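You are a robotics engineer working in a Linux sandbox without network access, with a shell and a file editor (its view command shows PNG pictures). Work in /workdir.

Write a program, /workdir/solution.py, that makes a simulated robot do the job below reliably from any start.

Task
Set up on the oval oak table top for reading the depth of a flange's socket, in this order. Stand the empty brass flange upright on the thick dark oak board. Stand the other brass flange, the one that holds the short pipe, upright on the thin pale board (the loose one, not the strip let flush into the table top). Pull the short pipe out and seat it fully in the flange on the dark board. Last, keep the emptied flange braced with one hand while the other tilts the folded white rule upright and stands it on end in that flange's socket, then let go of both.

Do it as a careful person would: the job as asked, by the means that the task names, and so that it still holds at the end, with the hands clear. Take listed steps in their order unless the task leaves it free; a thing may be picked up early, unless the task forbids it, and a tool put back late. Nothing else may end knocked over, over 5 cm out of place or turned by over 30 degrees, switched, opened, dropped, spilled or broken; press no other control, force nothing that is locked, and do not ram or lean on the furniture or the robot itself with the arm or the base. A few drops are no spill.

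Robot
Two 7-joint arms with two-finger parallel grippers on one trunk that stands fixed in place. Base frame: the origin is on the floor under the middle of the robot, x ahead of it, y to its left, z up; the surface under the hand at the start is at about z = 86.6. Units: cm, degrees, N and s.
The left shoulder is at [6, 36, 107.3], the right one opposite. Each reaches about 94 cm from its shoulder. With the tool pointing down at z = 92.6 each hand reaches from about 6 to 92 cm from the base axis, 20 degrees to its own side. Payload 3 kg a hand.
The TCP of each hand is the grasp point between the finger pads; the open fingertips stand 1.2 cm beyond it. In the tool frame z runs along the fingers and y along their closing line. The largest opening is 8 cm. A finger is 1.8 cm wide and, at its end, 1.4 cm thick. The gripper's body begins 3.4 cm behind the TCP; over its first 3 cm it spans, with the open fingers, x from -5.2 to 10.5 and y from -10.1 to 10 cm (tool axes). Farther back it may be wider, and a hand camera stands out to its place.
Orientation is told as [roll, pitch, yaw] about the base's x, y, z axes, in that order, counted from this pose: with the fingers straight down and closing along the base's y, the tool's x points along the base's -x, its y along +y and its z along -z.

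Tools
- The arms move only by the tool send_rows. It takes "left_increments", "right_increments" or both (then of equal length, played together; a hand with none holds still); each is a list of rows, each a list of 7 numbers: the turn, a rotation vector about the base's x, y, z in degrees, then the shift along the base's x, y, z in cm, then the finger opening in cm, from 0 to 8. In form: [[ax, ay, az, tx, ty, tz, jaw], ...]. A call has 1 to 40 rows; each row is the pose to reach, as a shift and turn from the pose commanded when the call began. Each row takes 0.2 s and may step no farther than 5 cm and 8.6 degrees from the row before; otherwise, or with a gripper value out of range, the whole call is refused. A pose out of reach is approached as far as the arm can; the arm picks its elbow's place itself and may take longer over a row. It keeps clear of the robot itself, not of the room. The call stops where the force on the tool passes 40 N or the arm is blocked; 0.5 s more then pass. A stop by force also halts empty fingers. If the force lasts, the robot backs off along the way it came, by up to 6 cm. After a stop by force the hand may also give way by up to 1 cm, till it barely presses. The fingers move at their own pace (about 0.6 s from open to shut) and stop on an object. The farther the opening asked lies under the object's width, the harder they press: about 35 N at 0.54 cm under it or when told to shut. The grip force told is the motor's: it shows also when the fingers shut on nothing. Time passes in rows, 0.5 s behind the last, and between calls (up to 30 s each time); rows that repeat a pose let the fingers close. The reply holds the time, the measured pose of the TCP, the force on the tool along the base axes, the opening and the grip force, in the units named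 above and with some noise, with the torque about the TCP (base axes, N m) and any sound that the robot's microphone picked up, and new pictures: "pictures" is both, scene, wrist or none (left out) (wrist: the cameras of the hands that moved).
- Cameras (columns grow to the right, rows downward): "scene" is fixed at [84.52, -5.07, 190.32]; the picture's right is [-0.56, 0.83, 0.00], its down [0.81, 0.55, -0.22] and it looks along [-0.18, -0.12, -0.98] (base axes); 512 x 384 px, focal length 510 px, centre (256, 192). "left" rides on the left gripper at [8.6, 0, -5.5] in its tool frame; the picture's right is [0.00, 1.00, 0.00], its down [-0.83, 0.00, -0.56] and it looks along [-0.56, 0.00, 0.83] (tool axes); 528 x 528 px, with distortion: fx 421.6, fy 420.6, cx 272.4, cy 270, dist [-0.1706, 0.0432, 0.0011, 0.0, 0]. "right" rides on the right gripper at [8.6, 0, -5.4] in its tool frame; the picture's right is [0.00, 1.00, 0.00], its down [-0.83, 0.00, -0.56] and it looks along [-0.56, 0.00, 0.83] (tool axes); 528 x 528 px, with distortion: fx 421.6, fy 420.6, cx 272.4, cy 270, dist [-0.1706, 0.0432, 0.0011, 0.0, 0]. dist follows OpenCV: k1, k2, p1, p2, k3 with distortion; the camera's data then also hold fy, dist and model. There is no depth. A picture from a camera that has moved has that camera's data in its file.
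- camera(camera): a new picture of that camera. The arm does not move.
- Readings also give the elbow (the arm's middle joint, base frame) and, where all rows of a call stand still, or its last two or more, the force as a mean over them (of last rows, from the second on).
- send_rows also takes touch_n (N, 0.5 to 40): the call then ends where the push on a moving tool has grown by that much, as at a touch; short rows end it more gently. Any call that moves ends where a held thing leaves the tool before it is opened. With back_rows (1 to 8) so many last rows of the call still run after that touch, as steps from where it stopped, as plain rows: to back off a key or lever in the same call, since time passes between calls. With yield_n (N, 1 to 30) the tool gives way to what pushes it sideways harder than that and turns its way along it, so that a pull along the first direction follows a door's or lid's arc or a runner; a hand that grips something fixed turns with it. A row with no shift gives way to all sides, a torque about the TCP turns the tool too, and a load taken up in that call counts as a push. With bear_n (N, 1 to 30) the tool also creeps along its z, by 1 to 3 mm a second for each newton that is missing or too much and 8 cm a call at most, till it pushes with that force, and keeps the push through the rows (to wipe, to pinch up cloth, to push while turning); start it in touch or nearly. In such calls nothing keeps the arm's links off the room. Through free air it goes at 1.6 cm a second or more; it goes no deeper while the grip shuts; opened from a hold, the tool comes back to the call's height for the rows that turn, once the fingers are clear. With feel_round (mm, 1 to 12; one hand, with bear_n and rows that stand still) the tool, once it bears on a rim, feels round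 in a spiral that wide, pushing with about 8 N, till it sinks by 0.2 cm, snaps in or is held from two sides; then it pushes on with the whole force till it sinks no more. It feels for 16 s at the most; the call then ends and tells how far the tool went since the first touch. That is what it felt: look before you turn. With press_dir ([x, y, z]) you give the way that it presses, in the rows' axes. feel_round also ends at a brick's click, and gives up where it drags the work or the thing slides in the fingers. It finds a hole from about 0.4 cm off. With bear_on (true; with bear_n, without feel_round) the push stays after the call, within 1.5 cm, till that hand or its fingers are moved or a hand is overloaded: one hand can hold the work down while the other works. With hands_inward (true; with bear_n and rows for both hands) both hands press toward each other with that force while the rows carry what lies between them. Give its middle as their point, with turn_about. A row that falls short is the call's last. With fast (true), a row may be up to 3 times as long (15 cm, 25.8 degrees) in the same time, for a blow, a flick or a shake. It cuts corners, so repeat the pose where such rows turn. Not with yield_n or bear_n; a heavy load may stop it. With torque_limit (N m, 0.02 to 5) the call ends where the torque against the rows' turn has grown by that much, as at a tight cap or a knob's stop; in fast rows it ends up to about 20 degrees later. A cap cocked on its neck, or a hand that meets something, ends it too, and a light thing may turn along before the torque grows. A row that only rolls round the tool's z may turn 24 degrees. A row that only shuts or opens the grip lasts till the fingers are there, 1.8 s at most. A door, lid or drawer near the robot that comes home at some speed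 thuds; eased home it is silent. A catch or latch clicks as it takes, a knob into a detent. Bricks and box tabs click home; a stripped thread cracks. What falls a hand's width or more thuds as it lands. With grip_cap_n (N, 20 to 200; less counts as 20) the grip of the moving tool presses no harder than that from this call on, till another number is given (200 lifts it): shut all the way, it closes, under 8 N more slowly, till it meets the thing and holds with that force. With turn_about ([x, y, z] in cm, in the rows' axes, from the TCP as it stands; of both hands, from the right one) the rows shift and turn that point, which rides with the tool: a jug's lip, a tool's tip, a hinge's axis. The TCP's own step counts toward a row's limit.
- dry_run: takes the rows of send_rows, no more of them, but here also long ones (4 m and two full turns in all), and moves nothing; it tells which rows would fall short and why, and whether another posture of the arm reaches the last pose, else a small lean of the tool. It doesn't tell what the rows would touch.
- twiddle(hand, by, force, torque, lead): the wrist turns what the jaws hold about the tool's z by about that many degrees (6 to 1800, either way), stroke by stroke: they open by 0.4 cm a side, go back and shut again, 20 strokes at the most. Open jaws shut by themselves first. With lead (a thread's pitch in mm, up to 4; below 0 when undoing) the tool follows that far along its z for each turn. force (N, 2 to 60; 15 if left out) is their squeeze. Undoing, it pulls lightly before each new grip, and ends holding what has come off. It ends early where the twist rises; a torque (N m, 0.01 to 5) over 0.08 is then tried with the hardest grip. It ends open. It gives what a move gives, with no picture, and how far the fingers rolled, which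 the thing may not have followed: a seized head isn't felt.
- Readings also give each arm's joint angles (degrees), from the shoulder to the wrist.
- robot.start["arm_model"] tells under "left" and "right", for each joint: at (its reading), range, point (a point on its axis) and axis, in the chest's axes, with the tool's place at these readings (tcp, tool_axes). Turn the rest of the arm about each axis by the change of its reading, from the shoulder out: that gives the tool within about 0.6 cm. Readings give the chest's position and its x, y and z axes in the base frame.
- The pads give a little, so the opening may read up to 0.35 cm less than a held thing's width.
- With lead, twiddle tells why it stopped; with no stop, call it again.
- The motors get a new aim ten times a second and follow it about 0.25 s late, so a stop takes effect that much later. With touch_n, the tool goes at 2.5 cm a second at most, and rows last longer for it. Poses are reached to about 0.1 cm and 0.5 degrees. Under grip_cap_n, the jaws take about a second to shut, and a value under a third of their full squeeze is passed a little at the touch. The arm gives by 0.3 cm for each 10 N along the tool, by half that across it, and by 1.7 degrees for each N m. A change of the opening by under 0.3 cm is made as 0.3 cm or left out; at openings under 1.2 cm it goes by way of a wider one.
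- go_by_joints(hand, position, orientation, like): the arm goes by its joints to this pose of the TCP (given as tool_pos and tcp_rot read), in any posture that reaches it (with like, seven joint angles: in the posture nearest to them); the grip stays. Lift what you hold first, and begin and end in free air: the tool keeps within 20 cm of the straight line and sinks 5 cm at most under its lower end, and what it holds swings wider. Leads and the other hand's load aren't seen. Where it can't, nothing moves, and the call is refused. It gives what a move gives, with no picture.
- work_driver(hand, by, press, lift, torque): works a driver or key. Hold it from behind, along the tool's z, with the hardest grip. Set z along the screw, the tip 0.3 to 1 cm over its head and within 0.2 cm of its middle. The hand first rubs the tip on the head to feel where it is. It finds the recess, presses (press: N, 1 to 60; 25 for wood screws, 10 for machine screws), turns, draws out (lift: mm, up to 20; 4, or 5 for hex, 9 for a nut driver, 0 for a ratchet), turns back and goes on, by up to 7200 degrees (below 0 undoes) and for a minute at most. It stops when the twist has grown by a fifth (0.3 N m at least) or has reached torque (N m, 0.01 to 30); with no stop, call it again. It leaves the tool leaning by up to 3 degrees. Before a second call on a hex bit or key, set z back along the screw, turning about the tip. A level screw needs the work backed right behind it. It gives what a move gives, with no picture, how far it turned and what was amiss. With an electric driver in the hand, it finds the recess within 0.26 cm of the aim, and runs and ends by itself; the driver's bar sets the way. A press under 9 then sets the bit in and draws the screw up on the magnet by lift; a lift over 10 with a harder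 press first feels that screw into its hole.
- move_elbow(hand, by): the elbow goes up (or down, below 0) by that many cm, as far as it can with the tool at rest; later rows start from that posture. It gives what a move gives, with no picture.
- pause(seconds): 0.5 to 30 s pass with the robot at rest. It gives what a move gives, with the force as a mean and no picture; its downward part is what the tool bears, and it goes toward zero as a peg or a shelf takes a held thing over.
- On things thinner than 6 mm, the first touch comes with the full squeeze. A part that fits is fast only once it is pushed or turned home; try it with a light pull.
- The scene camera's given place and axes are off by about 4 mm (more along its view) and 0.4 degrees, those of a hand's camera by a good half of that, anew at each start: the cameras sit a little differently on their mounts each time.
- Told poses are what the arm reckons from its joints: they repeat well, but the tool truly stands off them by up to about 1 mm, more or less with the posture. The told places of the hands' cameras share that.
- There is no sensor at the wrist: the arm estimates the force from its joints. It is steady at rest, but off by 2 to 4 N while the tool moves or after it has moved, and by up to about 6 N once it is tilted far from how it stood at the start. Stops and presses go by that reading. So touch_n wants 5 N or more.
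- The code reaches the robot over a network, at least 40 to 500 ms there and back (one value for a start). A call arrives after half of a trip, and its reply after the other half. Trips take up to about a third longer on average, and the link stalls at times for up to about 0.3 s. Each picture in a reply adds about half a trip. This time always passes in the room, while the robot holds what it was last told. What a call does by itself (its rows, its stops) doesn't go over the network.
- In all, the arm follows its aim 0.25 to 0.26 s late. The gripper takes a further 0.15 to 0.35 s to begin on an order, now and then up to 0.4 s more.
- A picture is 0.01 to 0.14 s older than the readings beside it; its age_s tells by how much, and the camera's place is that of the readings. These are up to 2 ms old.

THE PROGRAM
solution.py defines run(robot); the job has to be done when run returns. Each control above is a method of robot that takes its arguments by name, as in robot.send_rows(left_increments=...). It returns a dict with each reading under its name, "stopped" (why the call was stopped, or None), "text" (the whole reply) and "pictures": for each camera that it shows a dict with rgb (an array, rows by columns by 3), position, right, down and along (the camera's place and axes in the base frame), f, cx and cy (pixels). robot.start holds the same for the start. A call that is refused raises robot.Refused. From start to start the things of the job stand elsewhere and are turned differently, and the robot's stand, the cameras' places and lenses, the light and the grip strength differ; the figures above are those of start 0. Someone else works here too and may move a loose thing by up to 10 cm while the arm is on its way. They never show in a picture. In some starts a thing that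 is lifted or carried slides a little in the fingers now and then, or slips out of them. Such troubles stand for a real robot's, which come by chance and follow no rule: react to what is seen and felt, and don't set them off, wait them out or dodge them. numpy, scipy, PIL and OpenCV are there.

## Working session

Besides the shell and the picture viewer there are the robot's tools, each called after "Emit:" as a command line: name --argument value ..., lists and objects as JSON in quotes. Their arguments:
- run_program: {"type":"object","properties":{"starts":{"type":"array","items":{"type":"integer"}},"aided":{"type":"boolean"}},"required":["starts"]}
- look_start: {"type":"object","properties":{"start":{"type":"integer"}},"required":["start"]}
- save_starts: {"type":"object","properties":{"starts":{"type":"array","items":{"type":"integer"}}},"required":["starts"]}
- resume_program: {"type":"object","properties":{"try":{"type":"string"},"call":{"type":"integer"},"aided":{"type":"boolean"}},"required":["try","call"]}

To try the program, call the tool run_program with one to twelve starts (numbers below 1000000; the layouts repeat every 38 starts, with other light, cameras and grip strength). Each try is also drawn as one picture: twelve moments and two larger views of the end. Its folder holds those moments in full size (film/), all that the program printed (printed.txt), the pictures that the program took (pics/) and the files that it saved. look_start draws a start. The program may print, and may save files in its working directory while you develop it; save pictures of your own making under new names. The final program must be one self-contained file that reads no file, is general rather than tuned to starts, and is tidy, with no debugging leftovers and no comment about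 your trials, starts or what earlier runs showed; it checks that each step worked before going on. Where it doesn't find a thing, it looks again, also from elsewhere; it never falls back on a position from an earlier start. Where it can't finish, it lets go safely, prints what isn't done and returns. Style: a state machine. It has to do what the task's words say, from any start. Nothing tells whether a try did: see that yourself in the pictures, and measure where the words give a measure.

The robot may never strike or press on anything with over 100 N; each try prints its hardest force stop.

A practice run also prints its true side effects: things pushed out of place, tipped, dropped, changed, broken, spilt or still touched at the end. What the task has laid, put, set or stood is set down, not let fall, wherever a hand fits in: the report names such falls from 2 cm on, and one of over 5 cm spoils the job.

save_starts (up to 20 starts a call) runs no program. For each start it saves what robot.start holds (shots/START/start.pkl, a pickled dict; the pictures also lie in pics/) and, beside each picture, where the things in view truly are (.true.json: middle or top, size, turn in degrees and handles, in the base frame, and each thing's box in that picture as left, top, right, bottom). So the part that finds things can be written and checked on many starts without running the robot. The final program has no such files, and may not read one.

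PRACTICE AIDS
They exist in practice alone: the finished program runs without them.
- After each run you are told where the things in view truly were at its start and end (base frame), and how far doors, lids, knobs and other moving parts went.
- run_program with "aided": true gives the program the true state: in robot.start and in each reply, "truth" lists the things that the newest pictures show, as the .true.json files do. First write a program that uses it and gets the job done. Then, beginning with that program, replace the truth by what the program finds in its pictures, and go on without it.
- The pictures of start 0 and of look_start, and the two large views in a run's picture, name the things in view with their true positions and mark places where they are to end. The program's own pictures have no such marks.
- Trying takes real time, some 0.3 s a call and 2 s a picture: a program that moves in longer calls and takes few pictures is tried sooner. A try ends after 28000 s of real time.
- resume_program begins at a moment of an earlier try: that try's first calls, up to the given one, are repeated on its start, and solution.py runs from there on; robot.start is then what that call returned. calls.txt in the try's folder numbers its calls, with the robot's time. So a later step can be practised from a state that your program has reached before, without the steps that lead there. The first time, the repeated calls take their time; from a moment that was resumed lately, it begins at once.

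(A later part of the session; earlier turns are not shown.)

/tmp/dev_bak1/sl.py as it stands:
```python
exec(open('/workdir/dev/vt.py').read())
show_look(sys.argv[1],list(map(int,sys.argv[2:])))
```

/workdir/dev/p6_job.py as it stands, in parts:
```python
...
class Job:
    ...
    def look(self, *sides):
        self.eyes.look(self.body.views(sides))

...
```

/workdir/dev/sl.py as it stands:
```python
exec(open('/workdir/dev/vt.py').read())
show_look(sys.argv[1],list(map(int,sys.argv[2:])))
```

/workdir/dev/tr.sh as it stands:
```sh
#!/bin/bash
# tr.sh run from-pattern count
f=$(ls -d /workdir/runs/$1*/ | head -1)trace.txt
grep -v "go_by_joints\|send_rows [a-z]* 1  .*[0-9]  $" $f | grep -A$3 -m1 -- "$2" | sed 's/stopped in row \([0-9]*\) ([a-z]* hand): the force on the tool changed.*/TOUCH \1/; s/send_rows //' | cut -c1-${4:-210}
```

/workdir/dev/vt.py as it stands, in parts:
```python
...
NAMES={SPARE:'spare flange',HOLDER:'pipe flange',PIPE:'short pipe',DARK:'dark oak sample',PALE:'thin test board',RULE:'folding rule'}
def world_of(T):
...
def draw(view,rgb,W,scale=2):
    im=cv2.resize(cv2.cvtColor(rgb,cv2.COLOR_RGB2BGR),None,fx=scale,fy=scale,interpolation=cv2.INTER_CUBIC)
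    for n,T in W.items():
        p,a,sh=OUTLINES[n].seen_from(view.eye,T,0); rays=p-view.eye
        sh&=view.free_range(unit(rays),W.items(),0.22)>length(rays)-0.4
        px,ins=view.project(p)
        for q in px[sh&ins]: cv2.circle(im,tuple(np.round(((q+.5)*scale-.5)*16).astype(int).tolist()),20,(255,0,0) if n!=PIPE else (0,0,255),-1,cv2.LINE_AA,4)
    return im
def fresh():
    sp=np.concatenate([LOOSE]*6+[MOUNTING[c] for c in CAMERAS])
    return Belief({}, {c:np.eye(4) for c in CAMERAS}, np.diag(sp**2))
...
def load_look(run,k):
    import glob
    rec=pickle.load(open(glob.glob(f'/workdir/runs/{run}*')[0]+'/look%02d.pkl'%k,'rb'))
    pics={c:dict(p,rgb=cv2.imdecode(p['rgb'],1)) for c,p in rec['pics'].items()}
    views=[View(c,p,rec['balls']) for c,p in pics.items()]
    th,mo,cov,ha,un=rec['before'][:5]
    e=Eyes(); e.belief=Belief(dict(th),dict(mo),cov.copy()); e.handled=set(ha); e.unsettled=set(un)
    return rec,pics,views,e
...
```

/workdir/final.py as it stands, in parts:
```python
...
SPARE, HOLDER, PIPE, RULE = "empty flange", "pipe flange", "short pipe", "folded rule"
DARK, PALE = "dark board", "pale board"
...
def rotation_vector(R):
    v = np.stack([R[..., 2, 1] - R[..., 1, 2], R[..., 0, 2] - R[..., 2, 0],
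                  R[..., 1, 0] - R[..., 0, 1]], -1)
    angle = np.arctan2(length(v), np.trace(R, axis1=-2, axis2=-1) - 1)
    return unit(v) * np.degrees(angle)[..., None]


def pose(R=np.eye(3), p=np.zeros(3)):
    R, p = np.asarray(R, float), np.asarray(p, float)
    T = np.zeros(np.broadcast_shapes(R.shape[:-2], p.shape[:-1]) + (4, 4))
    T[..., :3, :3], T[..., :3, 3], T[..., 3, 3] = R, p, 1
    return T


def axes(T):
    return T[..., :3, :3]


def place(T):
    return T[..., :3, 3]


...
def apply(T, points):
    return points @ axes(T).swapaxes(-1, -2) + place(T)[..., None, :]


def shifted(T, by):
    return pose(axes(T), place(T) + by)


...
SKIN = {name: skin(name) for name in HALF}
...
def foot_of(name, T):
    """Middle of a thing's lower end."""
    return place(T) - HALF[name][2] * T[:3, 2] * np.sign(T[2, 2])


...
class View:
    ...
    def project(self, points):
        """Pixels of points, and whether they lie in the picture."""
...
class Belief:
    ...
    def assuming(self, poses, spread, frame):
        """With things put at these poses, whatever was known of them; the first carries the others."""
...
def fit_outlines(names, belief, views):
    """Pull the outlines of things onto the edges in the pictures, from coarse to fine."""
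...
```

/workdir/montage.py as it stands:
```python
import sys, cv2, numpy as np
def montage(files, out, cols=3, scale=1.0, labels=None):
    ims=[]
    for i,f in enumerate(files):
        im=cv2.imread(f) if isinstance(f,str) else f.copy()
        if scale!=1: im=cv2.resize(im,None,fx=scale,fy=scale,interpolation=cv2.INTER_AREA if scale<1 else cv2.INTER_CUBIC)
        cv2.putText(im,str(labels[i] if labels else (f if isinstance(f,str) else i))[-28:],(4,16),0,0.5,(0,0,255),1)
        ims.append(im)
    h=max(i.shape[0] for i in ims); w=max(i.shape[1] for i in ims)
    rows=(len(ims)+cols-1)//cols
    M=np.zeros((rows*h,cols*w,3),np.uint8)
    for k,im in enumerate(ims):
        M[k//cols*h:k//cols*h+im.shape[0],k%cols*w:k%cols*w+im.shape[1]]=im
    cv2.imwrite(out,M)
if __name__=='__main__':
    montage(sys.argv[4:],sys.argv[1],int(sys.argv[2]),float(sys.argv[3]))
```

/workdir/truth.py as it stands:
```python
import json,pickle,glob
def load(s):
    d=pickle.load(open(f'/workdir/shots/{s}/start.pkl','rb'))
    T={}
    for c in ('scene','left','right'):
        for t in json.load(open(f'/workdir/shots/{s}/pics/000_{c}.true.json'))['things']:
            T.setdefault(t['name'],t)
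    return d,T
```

View /workdir/view/look.png

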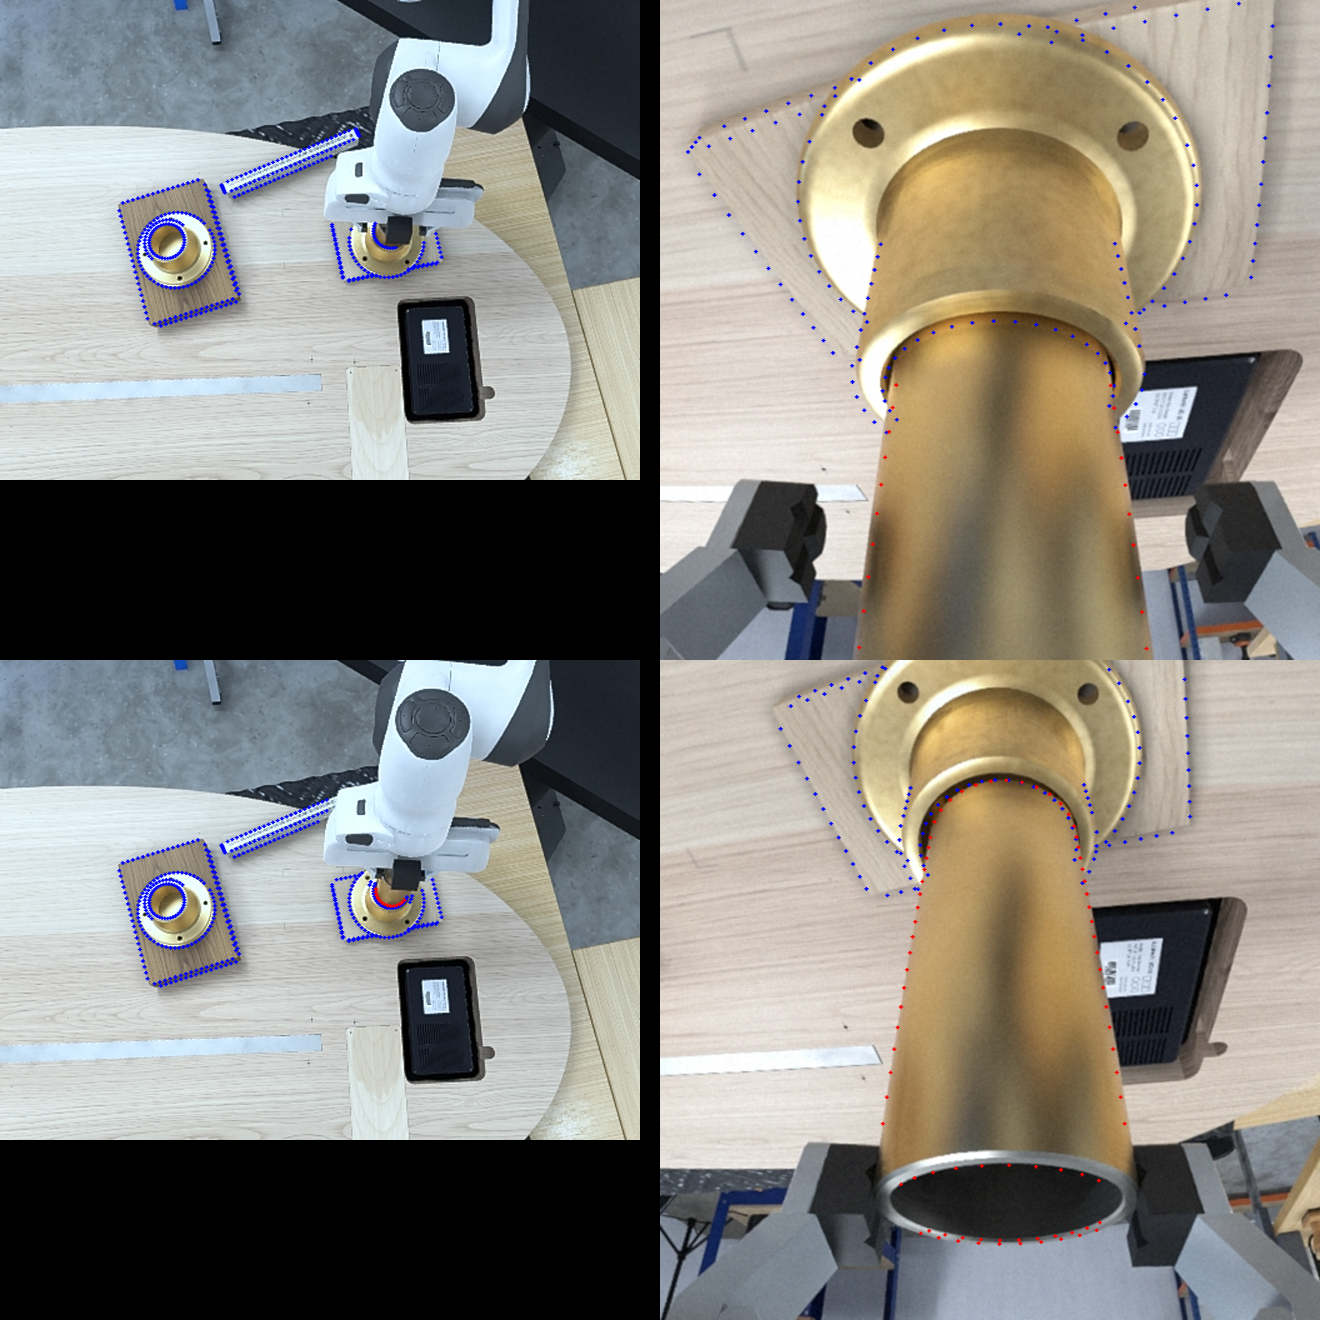

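```bash
cd /workdir && dev/tr.sh 010_start33 "== brace" 16 190; echo; dev/tr.sh 010_start1 "== set_down short" 22 200;  python3 dev/sl.py 010_start33 20
```

```text
== brace folded rule right cpu 72
  t207.2 left 8  [49.64, -6.42, 99.5] F [1.0, 3.7, -0.2] w 8.0 0.0  
     look 19 ['s', 'l']  | empty 15/18 e0.30 | pipe 53/54 e0.15 | dark 30/30 e0.24 | pipe 14/14 e0.29 | pale 27/33 e0.12 | rule 43/54 e0.19 (-0.02 -0.19 -0.04 tilt 90.0/0)
  t214.7 left 25 {'touch_n': 12} [60.2, -8.25, 96.72] F [1.6, 4.6, -1.6] w 8.0 0.2  
       again pale board found  0.8s
     look 20 ['s', 'l']  | empty 15/18 e0.31 | pipe 31/33 e0.14 | dark 27/27 e0.24 | pipe 14/14 e0.29 | pale 14/18 e12.83 *** | rule 40/53 e0.19 (-0.02 -0.18 -0.04 tilt 90.0/0)
  t218.3 left 2  [60.18, -8.28, 96.7] F [2.2, 4.8, -1.6] w 6.56 22.0  
== approach folded rule right cpu 74
  t224.3 right 6  [72.98, -7.75, 103.8] F [-0.4, -0.5, -1.1] w 4.1 0.1  
     look 21 ['s', 'r']  | empty 16/19 e0.33 | pipe 5/8 e0.11 | dark 30/30 e0.24 | pipe 14/14 e0.29 | pale 11/13 e12.86 *** | rule 23/25 e0.19 (-0.03 -0.19 -0.04 tilt 90.0/0)
!! TROUBLE the pale board is not where it was
== recover folded rule right cpu 75
  t227.9 pause right 0  [72.98, -7.75, 103.79] F [-0.4, -0.5, -1.3] w 4.1 0.2  
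  t232.0 right 17  [72.68, -7.51, 116.2] F [0.5, 0.3, -1.4] w 4.1 0.0  
  t233.6 right 2  [72.68, -7.49, 116.25] F [0.3, 0.5, -2.0] w 8.0 0.0  
  t235.1 left 2  [60.17, -8.28, 96.7] F [2.1, 4.9, -1.7] w 7.96 0.1  
  t239.1 left 17  [49.65, -6.44, 100.86] F [1.5, 3.0, -0.8] w 7.96 0.1  

== set_down short pipe right cpu 30
  t183.4 right 3  [80.2, -39.44, 110.68] F [0.6, 3.1, -3.8] w 4.83 22.0  
       truth short pipe [80.4, -39.2, 107.4] -125.0 1 [101.5, 113.3] in hand [0.7 0.  3.2]
     look 18 ['s', 'r']  | empty 23/24 e0.28 | pipe 22/23 e0.13 | dark 19/19 e0.17 | pipe 11/11 e0.21 (-0.08 -0.17 0.10 tilt 0.2/1) | pale 15/17 e0.12 | rule 26/30 e0.34
       truth short pipe [80.4, -39.2, 107.0] -125.0 1 [101.1, 112.9] in hand [0.7 0.1 3.2]
  t188.8 right 24 {'touch_n': 7} [80.22, -39.48, 109.79] F [1.4, 1.7, -2.5] w 4.83 21.0 TOUCH 6
       truth short pipe [80.4, -39.2, 106.5] -125.0 1 [100.6, 112.4] in hand [0.7 0.1 3.2]
     look 19 ['s', 'r', 'l']  | empty 34/39 e0.27 | pipe 43/48 e0.13 | dark 47/47 e0.18 | pipe 25/25 e0.22 (-0.04 -0.21 0.07 tilt 0.3/1) | pale 29/36 e0.11 | rule 52/59 e0.34
  t192.8 right 2  [80.27, -39.43, 110.77] F [2.8, 1.3, -3.6] w 4.83 21.2  
       truth short pipe [80.4, -39.1, 107.5] -125.0 1 [101.6, 113.4] in hand [0.6 0.1 3.2]
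     look 20 ['s', 'r', 'l']  | empty 38/41 e0.28 | pipe 43/48 e0.13 | dark 46/46 e0.19 | pipe 25/26 e0.28 (-0.01 -0.27 0.08 tilt 0.3/1) | pale 30/36 e0.10 | rule 54/61 e0.34
       truth short pipe [80.3, -39.1, 107.5] -125.0 0 [101.6, 113.3] in hand [0.6 0.1 3.2]
     look 21 ['s', 'r']  | empty 22/24 e0.28 | pipe 22/23 e0.12 | dark 20/20 e0.19 | pipe 10/11 e0.30 (0.00 -0.26 0.15 tilt 0.3/0) | pale 15/17 e0.10 | rule 26/30 e0.35
       truth short pipe [80.4, -39.2, 107.0] -125.0 1 [101.1, 112.9] in hand [0.6 0.  3.2]
  t204.8 right 24 {'touch_n': 7} [80.17, -39.44, 104.25] F [1.1, -0.4, -0.8] w 4.83 22.0 TOUCH 22
       truth short pipe [80.3, -39.2, 101.0] -125.0 1 [95.1, 106.9] in hand [0.7 0.1 3.2]
== release short pipe right cpu 33
  t206.7 right 2  [80.17, -39.44, 104.26] F [1.2, -0.3, 1.5] w 7.53 0.0  
       truth short pipe [80.4, -39.1, 100.9] -125.0 0 [95.1, 106.8] in hand [0.6 0.1 3.3]
  t209.6 right 10  [77.92, -41.68, 114.83] F [0.7, -0.2, -1.0] w 7.53 0.0  
       again short pipe found  0.1s
     look 22 ['s', 'r']  | empty 31/33 e0.28 | pipe 22/23 e0.12 | dark 29/30 e0.18 | pipe 29/30 e0.36 (-0.13 -0.30 0.15 tilt 0.2/0) | pale 16/17 e0.09 | rule 31/36 e0.35
== choose short pipe right cpu 34
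```

View /workdir/view/look.png

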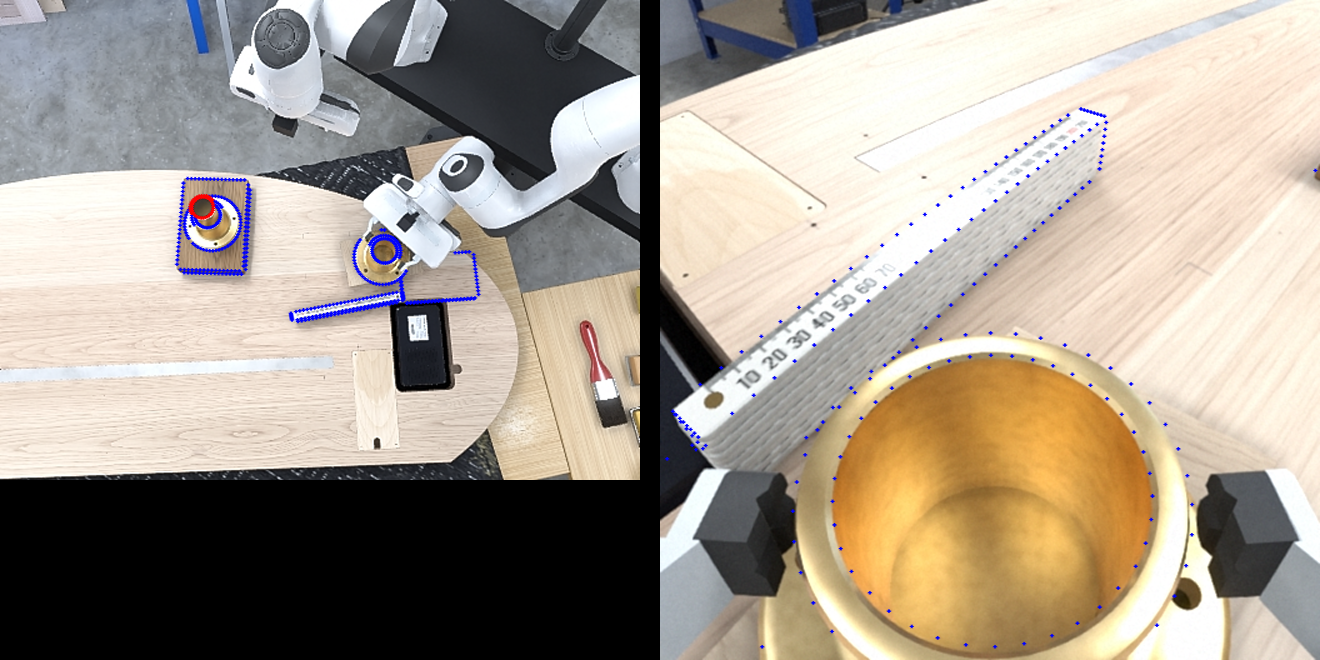

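```bash
cd /workdir && export OMP_NUM_THREADS=1 OPENBLAS_NUM_THREADS=1; cat > dev/t11.py <<'EOF'
exec(open('/workdir/dev/vt.py').read())
import glob
for run in sys.argv[1:]:
    for f in sorted(glob.glob(f'/workdir/runs/{run}*/look*.pkl')):
        r=pickle.load(open(f,'rb'))
        if r['name']==PIPE and r['state'] in('carry','set_down') and r['held']:
            e={n:place(r['after'][n])-r['truth'][NAMES[n]]['centre'] for n in(PIPE,SPARE)}
            print(f[14:-4],r['state'],'err pipe',e[PIPE],'flange',e[SPARE],'rel',e[PIPE]-e[SPARE],'est foot off',(foot_of(PIPE,r['after'][PIPE])-place(r['after'][SPARE]))[:2],'before',(foot_of(PIPE,r['held'][PIPE])-place(r['before'][0][SPARE]))[:2])
EOF
python3 dev/t11.py 010; dev/tr.sh 010_start10 "== grasp empty" 4 200;  dev/tr.sh 010_start10 "== grasp pipe" 14 200; dev/tr.sh 010_start10 "== lift short" 12 200
```

```text
010_start1/look17 carry err pipe [-0.02 -0.19  0.16] flange [-0.07 -0.27  0.04] rel [0.05 0.09 0.12] est foot off [-0.03 -0.15] before [-0.06 -0.  ]
010_start1/look18 set_down err pipe [-0.08 -0.17  0.14] flange [-0.08 -0.26  0.05] rel [0.01 0.1  0.1 ] est foot off [0.02 0.01] before [-0.02  0.03]
010_start1/look19 set_down err pipe [-0.04 -0.21  0.11] flange [-0.08 -0.26  0.05] rel [0.04 0.05 0.06] est foot off [ 0.04 -0.02] before [ 0.04 -0.01]
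010_start1/look20 set_down err pipe [-0.01 -0.27  0.12] flange [-0.08 -0.27  0.06] rel [0.07 0.   0.06] est foot off [0.08 0.03] before [0.08 0.01]
010_start1/look21 set_down err pipe [ 0.   -0.26  0.19] flange [-0.08 -0.27  0.06] rel [0.08 0.01 0.13] est foot off [-0.03 -0.02] before [-0.04 -0.02]
010_start10/look16 carry err pipe [ 0.09 -0.17  0.09] flange [ 0.24 -0.34 -0.01] rel [-0.15  0.17  0.1 ] est foot off [0.5  0.17] before [-0.02 -0.01]
010_start10/look17 set_down err pipe [ 0.1  -0.22  0.1 ] flange [ 0.24 -0.35 -0.01] rel [-0.14  0.13  0.1 ] est foot off [-0.08  0.03] before [-0.05  0.04]
010_start10/look18 set_down err pipe [ 0.09 -0.15  0.07] flange [ 0.24 -0.35 -0.  ] rel [-0.14  0.2   0.08] est foot off [0.09 0.05] before [0.06 0.  ]
010_start10/look19 set_down err pipe [ 0.11 -0.17  0.15] flange [ 0.24 -0.36 -0.  ] rel [-0.13  0.2   0.15] est foot off [0.1  0.05] before [0.09 0.05]
010_start10/look20 set_down err pipe [ 0.15 -0.16  0.16] flange [ 0.24 -0.37 -0.  ] rel [-0.1   0.21  0.16] est foot off [ 0.03 -0.  ] before [ 0.05 -0.03]
010_start33/look14 carry err pipe [0.08 0.   0.12] flange [-0.   -0.17  0.04] rel [0.09 0.17 0.08] est foot off [ 0.03 -0.08] before [-0.01 -0.02]
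010_start33/look15 set_down err pipe [ 0.04 -0.07  0.19] flange [-0.03 -0.19  0.04] rel [0.07 0.12 0.15] est foot off [0.08 0.03] before [0.04 0.02]
010_start7/look17 carry err pipe [ 0.14 -0.01  0.07] flange [ 0.09 -0.16  0.02] rel [0.05 0.15 0.05] est foot off [ 0.18 -0.03] before [ 0.04 -0.03]
010_start7/look18 set_down err pipe [0.15 0.03 0.01] flange [ 0.07 -0.17  0.02] rel [ 0.09  0.2  -0.01] est foot off [ 0.06 -0.02] before [ 0.02 -0.  ]
== grasp empty flange right cpu 12
  t29.1 right 25 {'touch_n': 12} [74.26, -22.86, 98.37] F [2.1, 2.2, 0.2] w 8.0 0.1 TOUCH 17
       truth empty flange [75.3, -29.2, 93.6] -139.0 0 [90.4, 96.9] in hand [ 1.4 -6.3  4.7]
!! TROUBLE the right hand TOUCH 17
== recover empty flange right cpu 12
== grasp pipe flange right cpu 21
  t97.2 right 25 {'touch_n': 12} [87.33, -7.44, 95.0] F [1.4, -1.7, -0.4] w 7.99 0.0  
     look 9 ['s', 'r']  | empty 19/23 e0.35 | pipe 11/11 e0.08 (0.08 -0.02 0.01 tilt 0.0/0) | dark 27/27 e0.28 | pipe 12/15 e0.09 | pale 9/10 e0.14 | rule 28/29 e0.26
  t99.8 right 2  [87.32, -7.45, 94.99] F [3.0, -1.0, -1.1] w 6.47 29.6  
== lift pipe flange right cpu 22
  t102.0 right 4  [87.38, -7.46, 97.5] F [0.9, -0.2, -12.5] w 6.47 29.0  
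       truth pipe flange [87.6, -7.0, 96.2] -106.0 0 [92.9, 99.4] in hand [-1.  -0.2  1. ]
       truth short pipe [87.6, -7.0, 99.7] -125.0 0 [93.8, 105.5] in hand [ 2.2 -0.2 -0.5]
     look 10 ['s', 'r']  | empty 20/23 e0.36 | pipe 11/13 e0.92 *** (0.11 -0.12 -0.90 tilt 0.4/0) | dark 25/27 e0.28 | pipe 15/18 e0.92 *** | pale 8/10 e0.13 | rule 23/25 e0.26
== carry pipe flange right cpu 23
  t108.2 right 20  [64.07, -12.36, 99.7] F [1.7, 0.7, -11.9] w 6.47 29.1  
       truth pipe flange [64.3, -12.0, 98.4] -106.0 0 [95.1, 101.6] in hand [-1.  -0.1  1. ]
       truth short pipe [64.3, -12.0, 101.9] -125.0 0 [96.0, 107.7] in hand [ 2.2 -0.1 -0.6]
     look 11 ['s', 'r', 'l']  | empty 38/41 e0.37 | pipe 27/30 e0.11 (0.05 -0.06 -0.07 tilt 1.1/0) | dark 39/39 e0.29 | pipe 32/34 e0.12 | pale 27/40 e0.15 | rule 32/35 e0.26
== set_down pipe flange right cpu 24
== lift short pipe right cpu 30
  t145.7 right 11  [64.08, -12.43, 110.44] F [0.3, 0.6, -4.2] w 4.72 28.7  
       truth short pipe [64.5, -12.1, 106.6] -125.0 0 [100.7, 112.4] in hand [2.7 0.  2.8]
       again pale board found  0.5s
     look 15 ['s', 'r']  | empty 20/23 e0.41 | pipe 14/18 e0.14 | dark 27/27 e0.30 | pipe 26/26 e0.88 *** (-0.28 -0.22 -0.81 tilt 0.5/0) | pale 12/19 e0.10 | rule 26/29 e0.26
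== carry short pipe right cpu 32
  t154.1 right 30  [94.91, -33.41, 113.68] F [1.3, -0.5, -3.6] w 4.72 28.9  
       truth short pipe [95.4, -33.0, 109.8] -125.0 0 [103.9, 115.7] in hand [2.6 0.1 2.9]
     look 16 ['s', 'r', 'l']  | empty 29/35 e0.42 | pipe 44/49 e0.12 | dark 34/36 e0.29 | pipe 31/38 e0.20 (0.09 -0.17 0.05 tilt 0.5/0) | pale 26/38 e0.08 | rule 49/55 e0.26
== set_down short pipe right cpu 32
  t157.0 right 4  [94.5, -33.52, 111.33] F [1.1, -0.6, -5.0] w 4.72 29.4  
       truth short pipe [94.9, -33.1, 107.4] -125.0 1 [101.5, 113.4] in hand [2.7 0.1 2.9]
     look 17 ['s', 'r']  | empty 16/20 e0.43 | pipe 22/24 e0.11 | dark 22/25 e0.28 | pipe 19/25 e0.25 (0.10 -0.22 0.06 tilt 0.4/1) | pale 14/19 e0.09 | rule 27/29 e0.27
```

```bash
cd /workdir && export OMP_NUM_THREADS=1 OPENBLAS_NUM_THREADS=1; cat > dev/zl.py <<'EOF'
"""zl.py run name k[:cam] ... : re-run looks, zoom on a thing with the fitted outlines"""
exec(open('/workdir/dev/vt.py').read())
name={'S':SPARE,'H':HOLDER,'P':PIPE,'R':RULE,'D':DARK,'B':PALE}[sys.argv[2]]; ims=[]
for a in sys.argv[3:]:
    k,cam=(a.split(':')+['right'])[:2]; rec,pics,views,e=load_look(sys.argv[1],int(k)); e.in_hand=rec['before'][5]
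    e.look(views,rec['held'],rec['tool'],rec['state']=='survey'); v=[v for v in views if v.camera==cam][0]; v.pose=v.told@e.belief.mounts[cam]
    im=draw(v,pics[cam]['rgb'],e.belief.things,3); px,ins=v.project(apply(e.belief.things[name],SKIN[name])); px=px[ins]*3
    c=(px.min(0)+px.max(0))/2; sz=max((px.max(0)-px.min(0)).max()+60,200); s=640/sz
    ims.append(cv2.warpAffine(im,np.array([[s,0,320-s*c[0]],[0,s,320-s*c[1]]]),(640,640),flags=cv2.INTER_AREA))
    print(k,{c:(place(T).round(2).tolist(),rotation_vector(axes(T)).round(2).tolist()) for c,T in e.belief.mounts.items()})
cv2.imwrite('/workdir/view/look.png',np.concatenate(ims,1))
EOF
python3 dev/zl.py 010_start10 S 17 18; python3 dev/zl.py 010_start10 S 1 5 9 10 11 14 15 | cut -c1-200;  python3 dev/zl.py 010_start10 S 17 18 >/dev/null; dev/tr.sh 010_start10 "look 17" 14 200
```

```text
17 {'scene': ([-0.08, -0.13, -0.27], [-0.04, -0.15, -0.2]), 'left': ([-0.0, -0.2, -0.33], [-0.34, -0.14, -0.03]), 'right': ([0.15, 0.37, 0.18], [0.08, 0.12, 0.1])}
18 {'scene': ([-0.07, -0.13, -0.28], [-0.04, -0.15, -0.2]), 'left': ([-0.0, -0.2, -0.34], [-0.34, -0.14, -0.03]), 'right': ([0.15, 0.37, 0.19], [0.07, 0.12, 0.1])}
1 {'scene': ([-0.1, -0.06, -0.04], [0.05, -0.22, -0.17]), 'left': ([-0.08, -0.02, -0.12], [-0.3, -0.09, -0.1]), 'right': ([0.01, 0.42, 0.08], [0.18, 0.01, 0.08])}
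5 {'scene': ([-0.04, -0.0, -0.13], [0.01, -0.2, -0.19]), 'left': ([0.02, -0.1, -0.25], [-0.3, -0.09, -0.09]), 'right': ([0.09, 0.38, 0.18], [0.16, 0.02, 0.11])}
     look 17 ['s', 'r']  | empty 16/20 e0.43 | pipe 22/24 e0.11 | dark 22/25 e0.28 | pipe 19/25 e0.25 (0.10 -0.22 0.06 tilt 0.4/1) | pale 14/19 e0.09 | rule 27/29 e0.27
       truth short pipe [94.9, -33.2, 106.9] -125.0 0 [101.1, 112.8] in hand [2.7 0.1 2.9]
  t161.0 right 24 {'touch_n': 7} [94.5, -33.6, 110.39] F [0.7, 0.2, -2.9] w 4.72 29.1 TOUCH 5
       truth short pipe [95.0, -33.2, 106.5] -125.0 0 [100.7, 112.4] in hand [2.6 0.1 2.9]
     look 18 ['s', 'r', 'l']  | empty 27/37 e0.43 | pipe 46/49 e0.11 | dark 34/37 e0.28 | pipe 33/40 e0.18 (0.09 -0.15 0.03 tilt 0.6/0) | pale 27/38 e0.08 | rule 50/55 e0.27
  t163.8 right 2  [94.55, -33.56, 111.37] F [0.2, 0.0, -5.1] w 4.72 28.8  
       truth short pipe [95.0, -33.1, 107.5] -125.0 0 [101.6, 113.4] in hand [2.6 0.1 2.9]
     look 19 ['s', 'r', 'l']  | empty 28/38 e0.44 | pipe 45/48 e0.10 | dark 34/37 e0.28 | pipe 33/42 e0.23 (0.11 -0.17 0.11 tilt 0.6/0) | pale 28/38 e0.09 | rule 50/55 e0.27
       truth short pipe [94.9, -33.1, 107.4] -125.0 1 [101.5, 113.2] in hand [2.6 0.2 2.9]
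     look 20 ['s', 'r']  | empty 15/22 e0.45 | pipe 22/24 e0.10 | dark 22/25 e0.27 | pipe 18/25 e0.25 (0.15 -0.16 0.12 tilt 0.3/1) | pale 14/19 e0.09 | rule 28/29 e0.27
       truth short pipe [94.9, -33.2, 107.0] -125.0 1 [101.1, 112.9] in hand [2.6 0.1 2.9]
  t170.4 right 24 {'touch_n': 7} [94.49, -33.54, 110.42] F [1.8, 0.6, -3.6] w 4.72 28.6 TOUCH 6
       truth short pipe [94.9, -33.2, 106.6] -125.0 1 [100.7, 112.4] in hand [2.6 0.1 2.8]
  t179.4 right 2 {'feel_round': 3} [94.23, -33.31, 104.81] F [1.2, 0.6, -2.4] w 4.7 28.8 stopped in row 2 (right hand): it sank and bears again, or is held from two sides; the commanded pose is now th
        8] right_elbow: [35.58, -34.2, 120.9] right joints allow a turn about the tool's z of: [180.0, -150.0] the right tool went since the first touch: [-0.22, 0.23, -5.59] chest position: [0.01, 0.Traceback (most recent call last):
  File "/workdir/dev/zl.py", line 8, in <module>
    c=(px.min(0)+px.max(0))/2; sz=max((px.max(0)-px.min(0)).max()+60,200); s=640/sz
       ~~~~~~^^^
    return umr_minimum(a, axis, None, out, keepdims, initial, where)
ValueError: zero-size array to reduction operation minimum which has no identity
```

View /workdir/view/look.png

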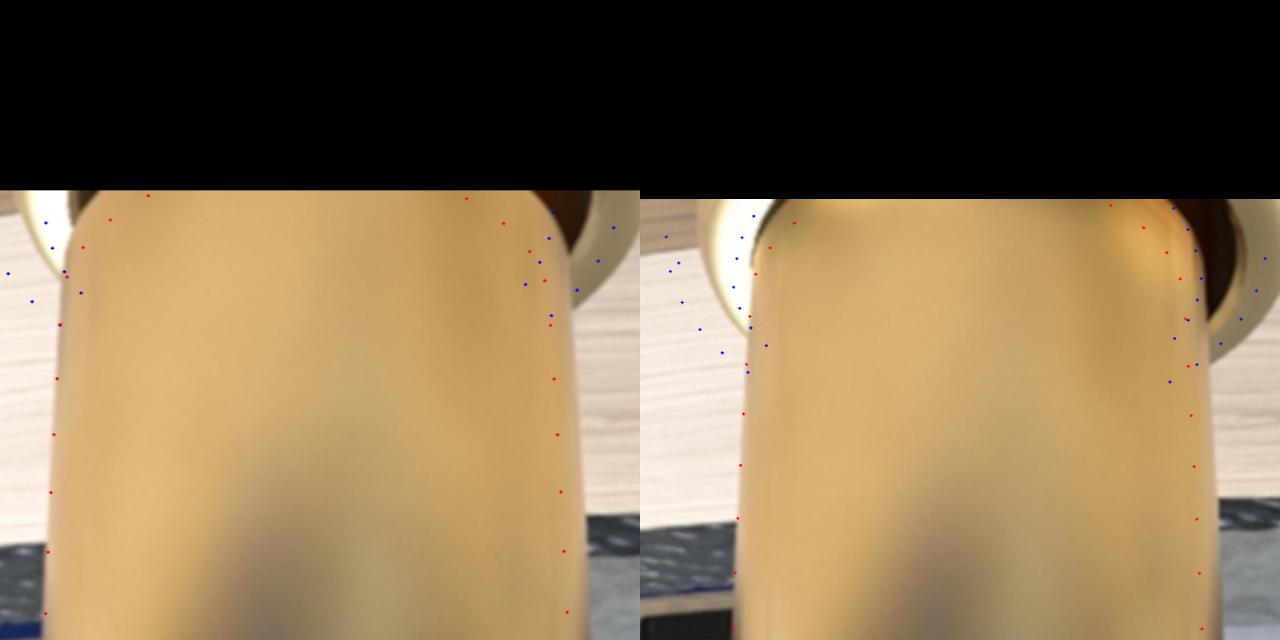

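```bash
cd /workdir && export OMP_NUM_THREADS=1 OPENBLAS_NUM_THREADS=1; grep -E "look [0-9]+|truth empty" runs/010_start10/trace.txt | cut -c1-150 | head -22; python3 dev/zl.py 010_start10 S 6 7 16 >/dev/null
```

```text
     look 0 ['s', 'r', 'l']  | empty 64/71 e0.34 | pipe 53/58 e0.30 | dark 67/69 e0.44 | pipe 40/43 e0.28 | pale 56/72 e0.32 | rule 68/82 e0.48
     look 1 ['s', 'r']  | empty 39/51 e0.27 (0.08 -0.26 0.02 tilt 0.0/0) | pipe 28/30 e0.25 | dark 50/53 e0.39 | pipe 14/14 e0.25 | pale 17/24 e0.29 |
       truth empty flange [75.3, -29.2, 93.6] -139.0 0 [90.4, 96.9] in hand [ 1.4 -6.3  4.7]
     look 2 ['s', 'r', 'l']  | empty 64/71 e0.33 (0.18 -0.28 0.01 tilt 0.0/0) | pipe 50/57 e0.29 | dark 64/69 e0.42 | pipe 46/47 e0.25 | pale 55/72 e0
     look 3 ['s', 'r']  | empty 42/52 e0.32 (0.19 -0.26 0.01 tilt 0.0/0) | pipe 23/24 e0.27 | dark 52/52 e0.40 | pipe 14/14 e0.24 | pale 21/24 e0.30 |
     look 4 ['s', 'r']  | empty 19/23 e0.26 (-0.07 -0.24 0.03 tilt 0.0/0) | pipe 17/20 e0.26 | dark 27/27 e0.40 | pipe 14/14 e0.24 | pale 22/24 e0.30 
       truth empty flange [75.4, -29.4, 93.7] -139.0 0 [90.4, 96.9] in hand [0.5 0.1 0.9]
       truth empty flange [75.4, -29.4, 96.2] -139.0 0 [92.9, 99.4] in hand [0.5 0.1 0.9]
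     look 5 ['s', 'r']  | empty 20/21 e0.19 (-0.15 -0.11 0.02 tilt 0.1/0) | pipe 17/19 e0.21 | dark 29/29 e0.28 | pipe 14/14 e0.16 | pale 21/24 e0.18 
       truth empty flange [95.2, -33.1, 100.0] -139.0 0 [96.7, 103.2] in hand [0.5 0.2 1. ]
     look 6 ['s', 'r', 'l']  | empty 24/28 e0.28 (0.20 -0.18 0.06 tilt 0.2/0) | pipe 38/41 e0.18 | dark 31/33 e0.27 | pipe 32/32 e0.15 | pale 39/51 e0
       truth empty flange [94.8, -33.0, 100.0] -139.0 0 [96.7, 103.3] in hand [0.5 0.1 0.9]
       truth empty flange [94.8, -33.0, 97.4] -139.0 0 [94.2, 100.7] in hand [0.5 0.1 1. ]
     look 7 ['s', 'r']  | empty 35/48 e0.32 (0.21 -0.24 -0.04 tilt 0.0/0) | pipe 18/19 e0.19 | dark 31/38 e0.28 | pipe 14/14 e0.15 | pale 21/24 e0.15 
     look 8 ['s', 'r']  | empty 19/23 e0.34 | pipe 35/42 e0.18 (0.18 -0.02 0.01 tilt 0.0/0) | dark 27/27 e0.28 | pipe 26/32 e0.14 | pale 9/14 e0.15 | 
     look 9 ['s', 'r']  | empty 19/23 e0.35 | pipe 11/11 e0.08 (0.08 -0.02 0.01 tilt 0.0/0) | dark 27/27 e0.28 | pipe 12/15 e0.09 | pale 9/10 e0.14 | 
     look 10 ['s', 'r']  | empty 20/23 e0.36 | pipe 11/13 e0.92 *** (0.11 -0.12 -0.90 tilt 0.4/0) | dark 25/27 e0.28 | pipe 15/18 e0.92 *** | pale 8/1
     look 11 ['s', 'r', 'l']  | empty 38/41 e0.37 | pipe 27/30 e0.11 (0.05 -0.06 -0.07 tilt 1.1/0) | dark 39/39 e0.29 | pipe 32/34 e0.12 | pale 27/40 
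     look 12 ['s', 'r']  | empty 19/23 e0.38 | pipe 33/40 e0.23 (-0.14 -0.18 -0.01 tilt 0.0/0) | dark 27/27 e0.28 | pipe 31/32 e0.19 | pale 17/33 e0.1
     look 13 ['s', 'r']  | empty 19/23 e0.39 | pipe 27/30 e0.17 | dark 33/33 e0.29 | pipe 25/25 e0.16 (-0.08 -0.14 0.00 tilt 0.6/0) | pale 12/23 e0.10
     look 14 ['s', 'r']  | empty 19/23 e0.40 | pipe 20/25 e0.16 | dark 27/27 e0.30 | pipe 19/20 e0.18 (-0.09 -0.15 0.01 tilt 0.6/0) | pale 8/21 e0.10 
     look 15 ['s', 'r']  | empty 20/23 e0.41 | pipe 14/18 e0.14 | dark 27/27 e0.30 | pipe 26/26 e0.88 *** (-0.28 -0.22 -0.81 tilt 0.5/0) | pale 12/19 
```

View /workdir/view/look.png

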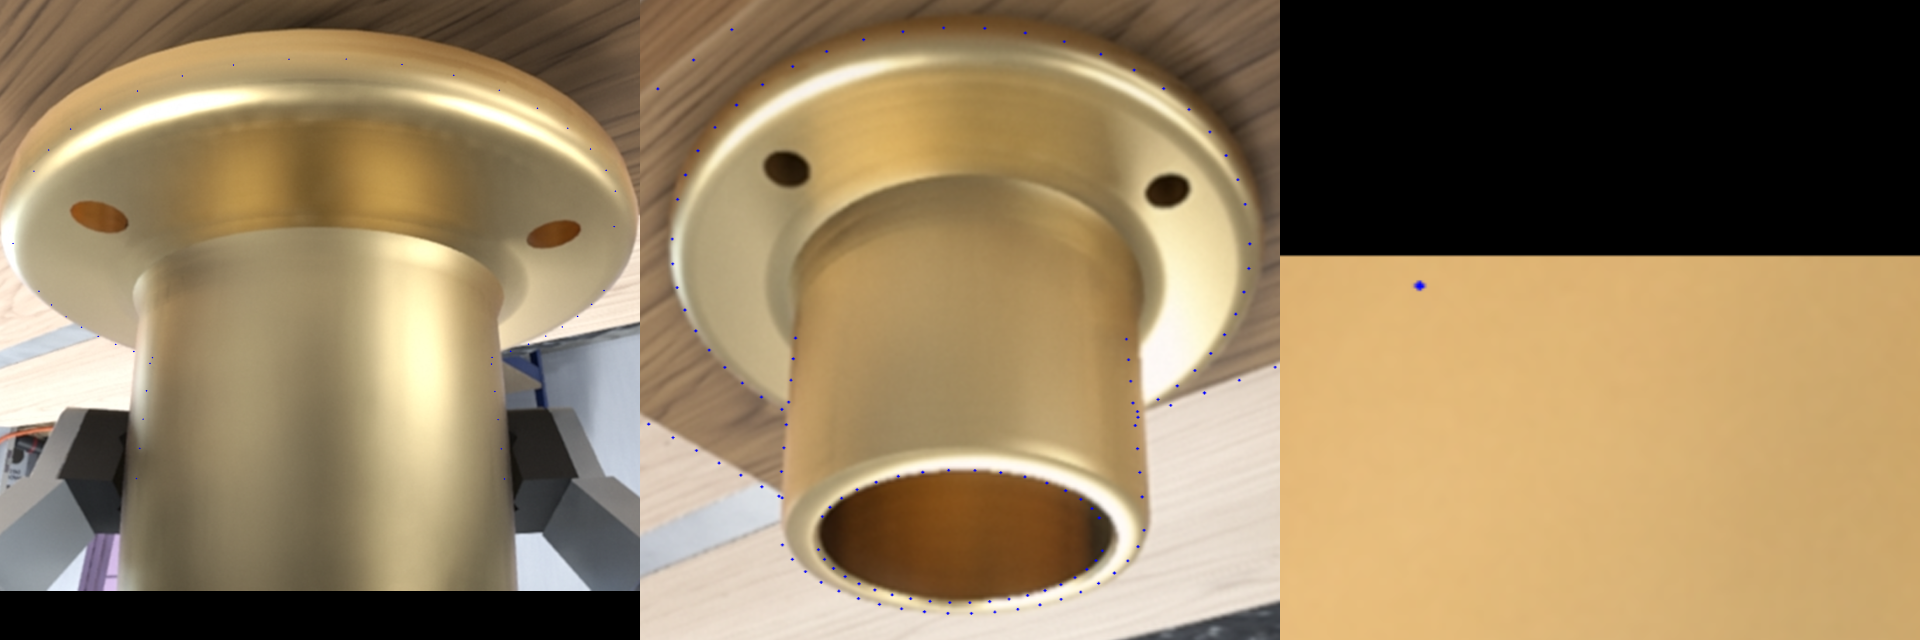

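```bash
cd /workdir && export OMP_NUM_THREADS=1 OPENBLAS_NUM_THREADS=1; cat > dev/t12.py <<'EOF'
exec(open('/workdir/dev/vt.py').read())
run=sys.argv[1]; cam=sys.argv[2]
for k in map(int,sys.argv[3:]):
    rec,pics,views,e=load_look(run,k); W=world_of(rec['truth']); v=[v for v in views if v.camera==cam]
    if not v: continue
    if k==0: print({a:b for a,b in pics[cam].items() if a!='rgb'})
    res=[]
    for z0 in (-0.6,0,0.6):
        B=fresh(); B.mounts[cam]=pose(p=z0*Z)
        for n in W: B=B.assuming({n:shifted(W[n],0.03*Z)},(0.03,0.03,0.02,0.1,0.1,0.5),W[n])
        f=fit_outlines(list(W),B,v); M=f.belief.mounts[cam]; res.append((f.matched,f.edges,place(M),rotation_vector(axes(M))))
    b=max(res,key=lambda r:r[0]-.45*r[1]); M=e.belief.mounts[cam]
    print(k,rec['state'],'best %d/%d'%b[:2],b[2],b[3],'others',[r[0] for r in res],'| filter',place(M),rotation_vector(axes(M)))
EOF
python3 dev/t12.py 010_start10 right 0 1 3 4 5 6 7 8 9 12 13 21 22 23 24
```

```text
{'position': array([ 49.25, -32.6 , 136.24]), 'right': array([-0.21,  0.98, -0.  ]), 'down': array([0.86, 0.18, 0.47]), 'along': array([ 0.46,  0.09, -0.88]), 'f': 421.6, 'cx': 272.4, 'cy': 270.0, 'fy': 420.6, 'dist': array([-0.17,  0.04,  0.  ,  0.  ,  0.  ]), 'model': 'radial', 'age_s': 0.041}
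0 survey best 110/128 [0.21 0.18 0.27] [-0.02  0.13  0.05] others [np.int64(108), np.int64(110), np.int64(110)] | filter [0. 0. 0.] [0. 0. 0.]
1 approach best 56/67 [0.23 0.34 0.36] [-0.    0.08 -0.08] others [np.int64(47), np.int64(55), np.int64(56)] | filter [-0.01  0.09  0.04] [0.03 0.   0.18]
3 approach best 60/70 [0.19 0.33 0.28] [-0.02  0.1   0.01] others [np.int64(51), np.int64(60), np.int64(56)] | filter [-0.01  0.42  0.11] [ 0.18 -0.01  0.1 ]
4 grasp best 12/13 [0.11 0.34 0.37] [-0.07  0.05  0.05] others [np.int64(8), np.int64(8), np.int64(12)] | filter [-0.06  0.45  0.12] [0.19 0.01 0.08]
5 lift best 11/14 [0.21 0.32 0.42] [0.08 0.01 0.11] others [np.int64(9), np.int64(11), np.int64(11)] | filter [-0.07  0.43  0.15] [0.17 0.02 0.1 ]
6 carry best 9/10 [0.28 0.38 0.44] [-0.07  0.05 -0.01] others [np.int64(6), np.int64(6), np.int64(9)] | filter [0.09 0.38 0.18] [0.16 0.02 0.11]
7 release best 32/39 [0.24 0.36 0.3 ] [-0.2  -0.02  0.05] others [np.int64(24), np.int64(31), np.int64(32)] | filter [0.09 0.36 0.16] [0.16 0.03 0.11]
8 approach best 37/39 [-0.    0.16  0.31] [ 0.02  0.01 -0.01] others [np.int64(27), np.int64(37), np.int64(36)] | filter [0.09 0.44 0.17] [0.12 0.04 0.14]
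9 grasp best 6/6 [0. 0. 0.] [0. 0. 0.] others [np.int64(6), np.int64(6), np.int64(2)] | filter [0.06 0.43 0.14] [0.13 0.03 0.14]
12 release best 50/55 [0.02 0.16 0.24] [ 0.06  0.13 -0.01] others [np.int64(50), np.int64(50), np.int64(49)] | filter [0.06 0.42 0.14] [0.13 0.03 0.13]
13 approach best 31/34 [0.17 0.34 0.33] [-0.07  0.28  0.11] others [np.int64(20), np.int64(31), np.int64(31)] | filter [0.12 0.43 0.15] [0.11 0.09 0.13]
21 release best 28/31 [0.24 0.36 0.35] [-0.2   0.03 -0.08] others [np.int64(22), np.int64(27), np.int64(28)] | filter [0.15 0.38 0.18] [0.07 0.12 0.11]
24 approach best 14/14 [ 0.18 -0.13 -0.64] [0.06 0.05 0.02] others [np.int64(14), np.int64(14), np.int64(14)] | filter [0.03 0.45 0.2 ] [-0.04 -0.01  0.09]
```

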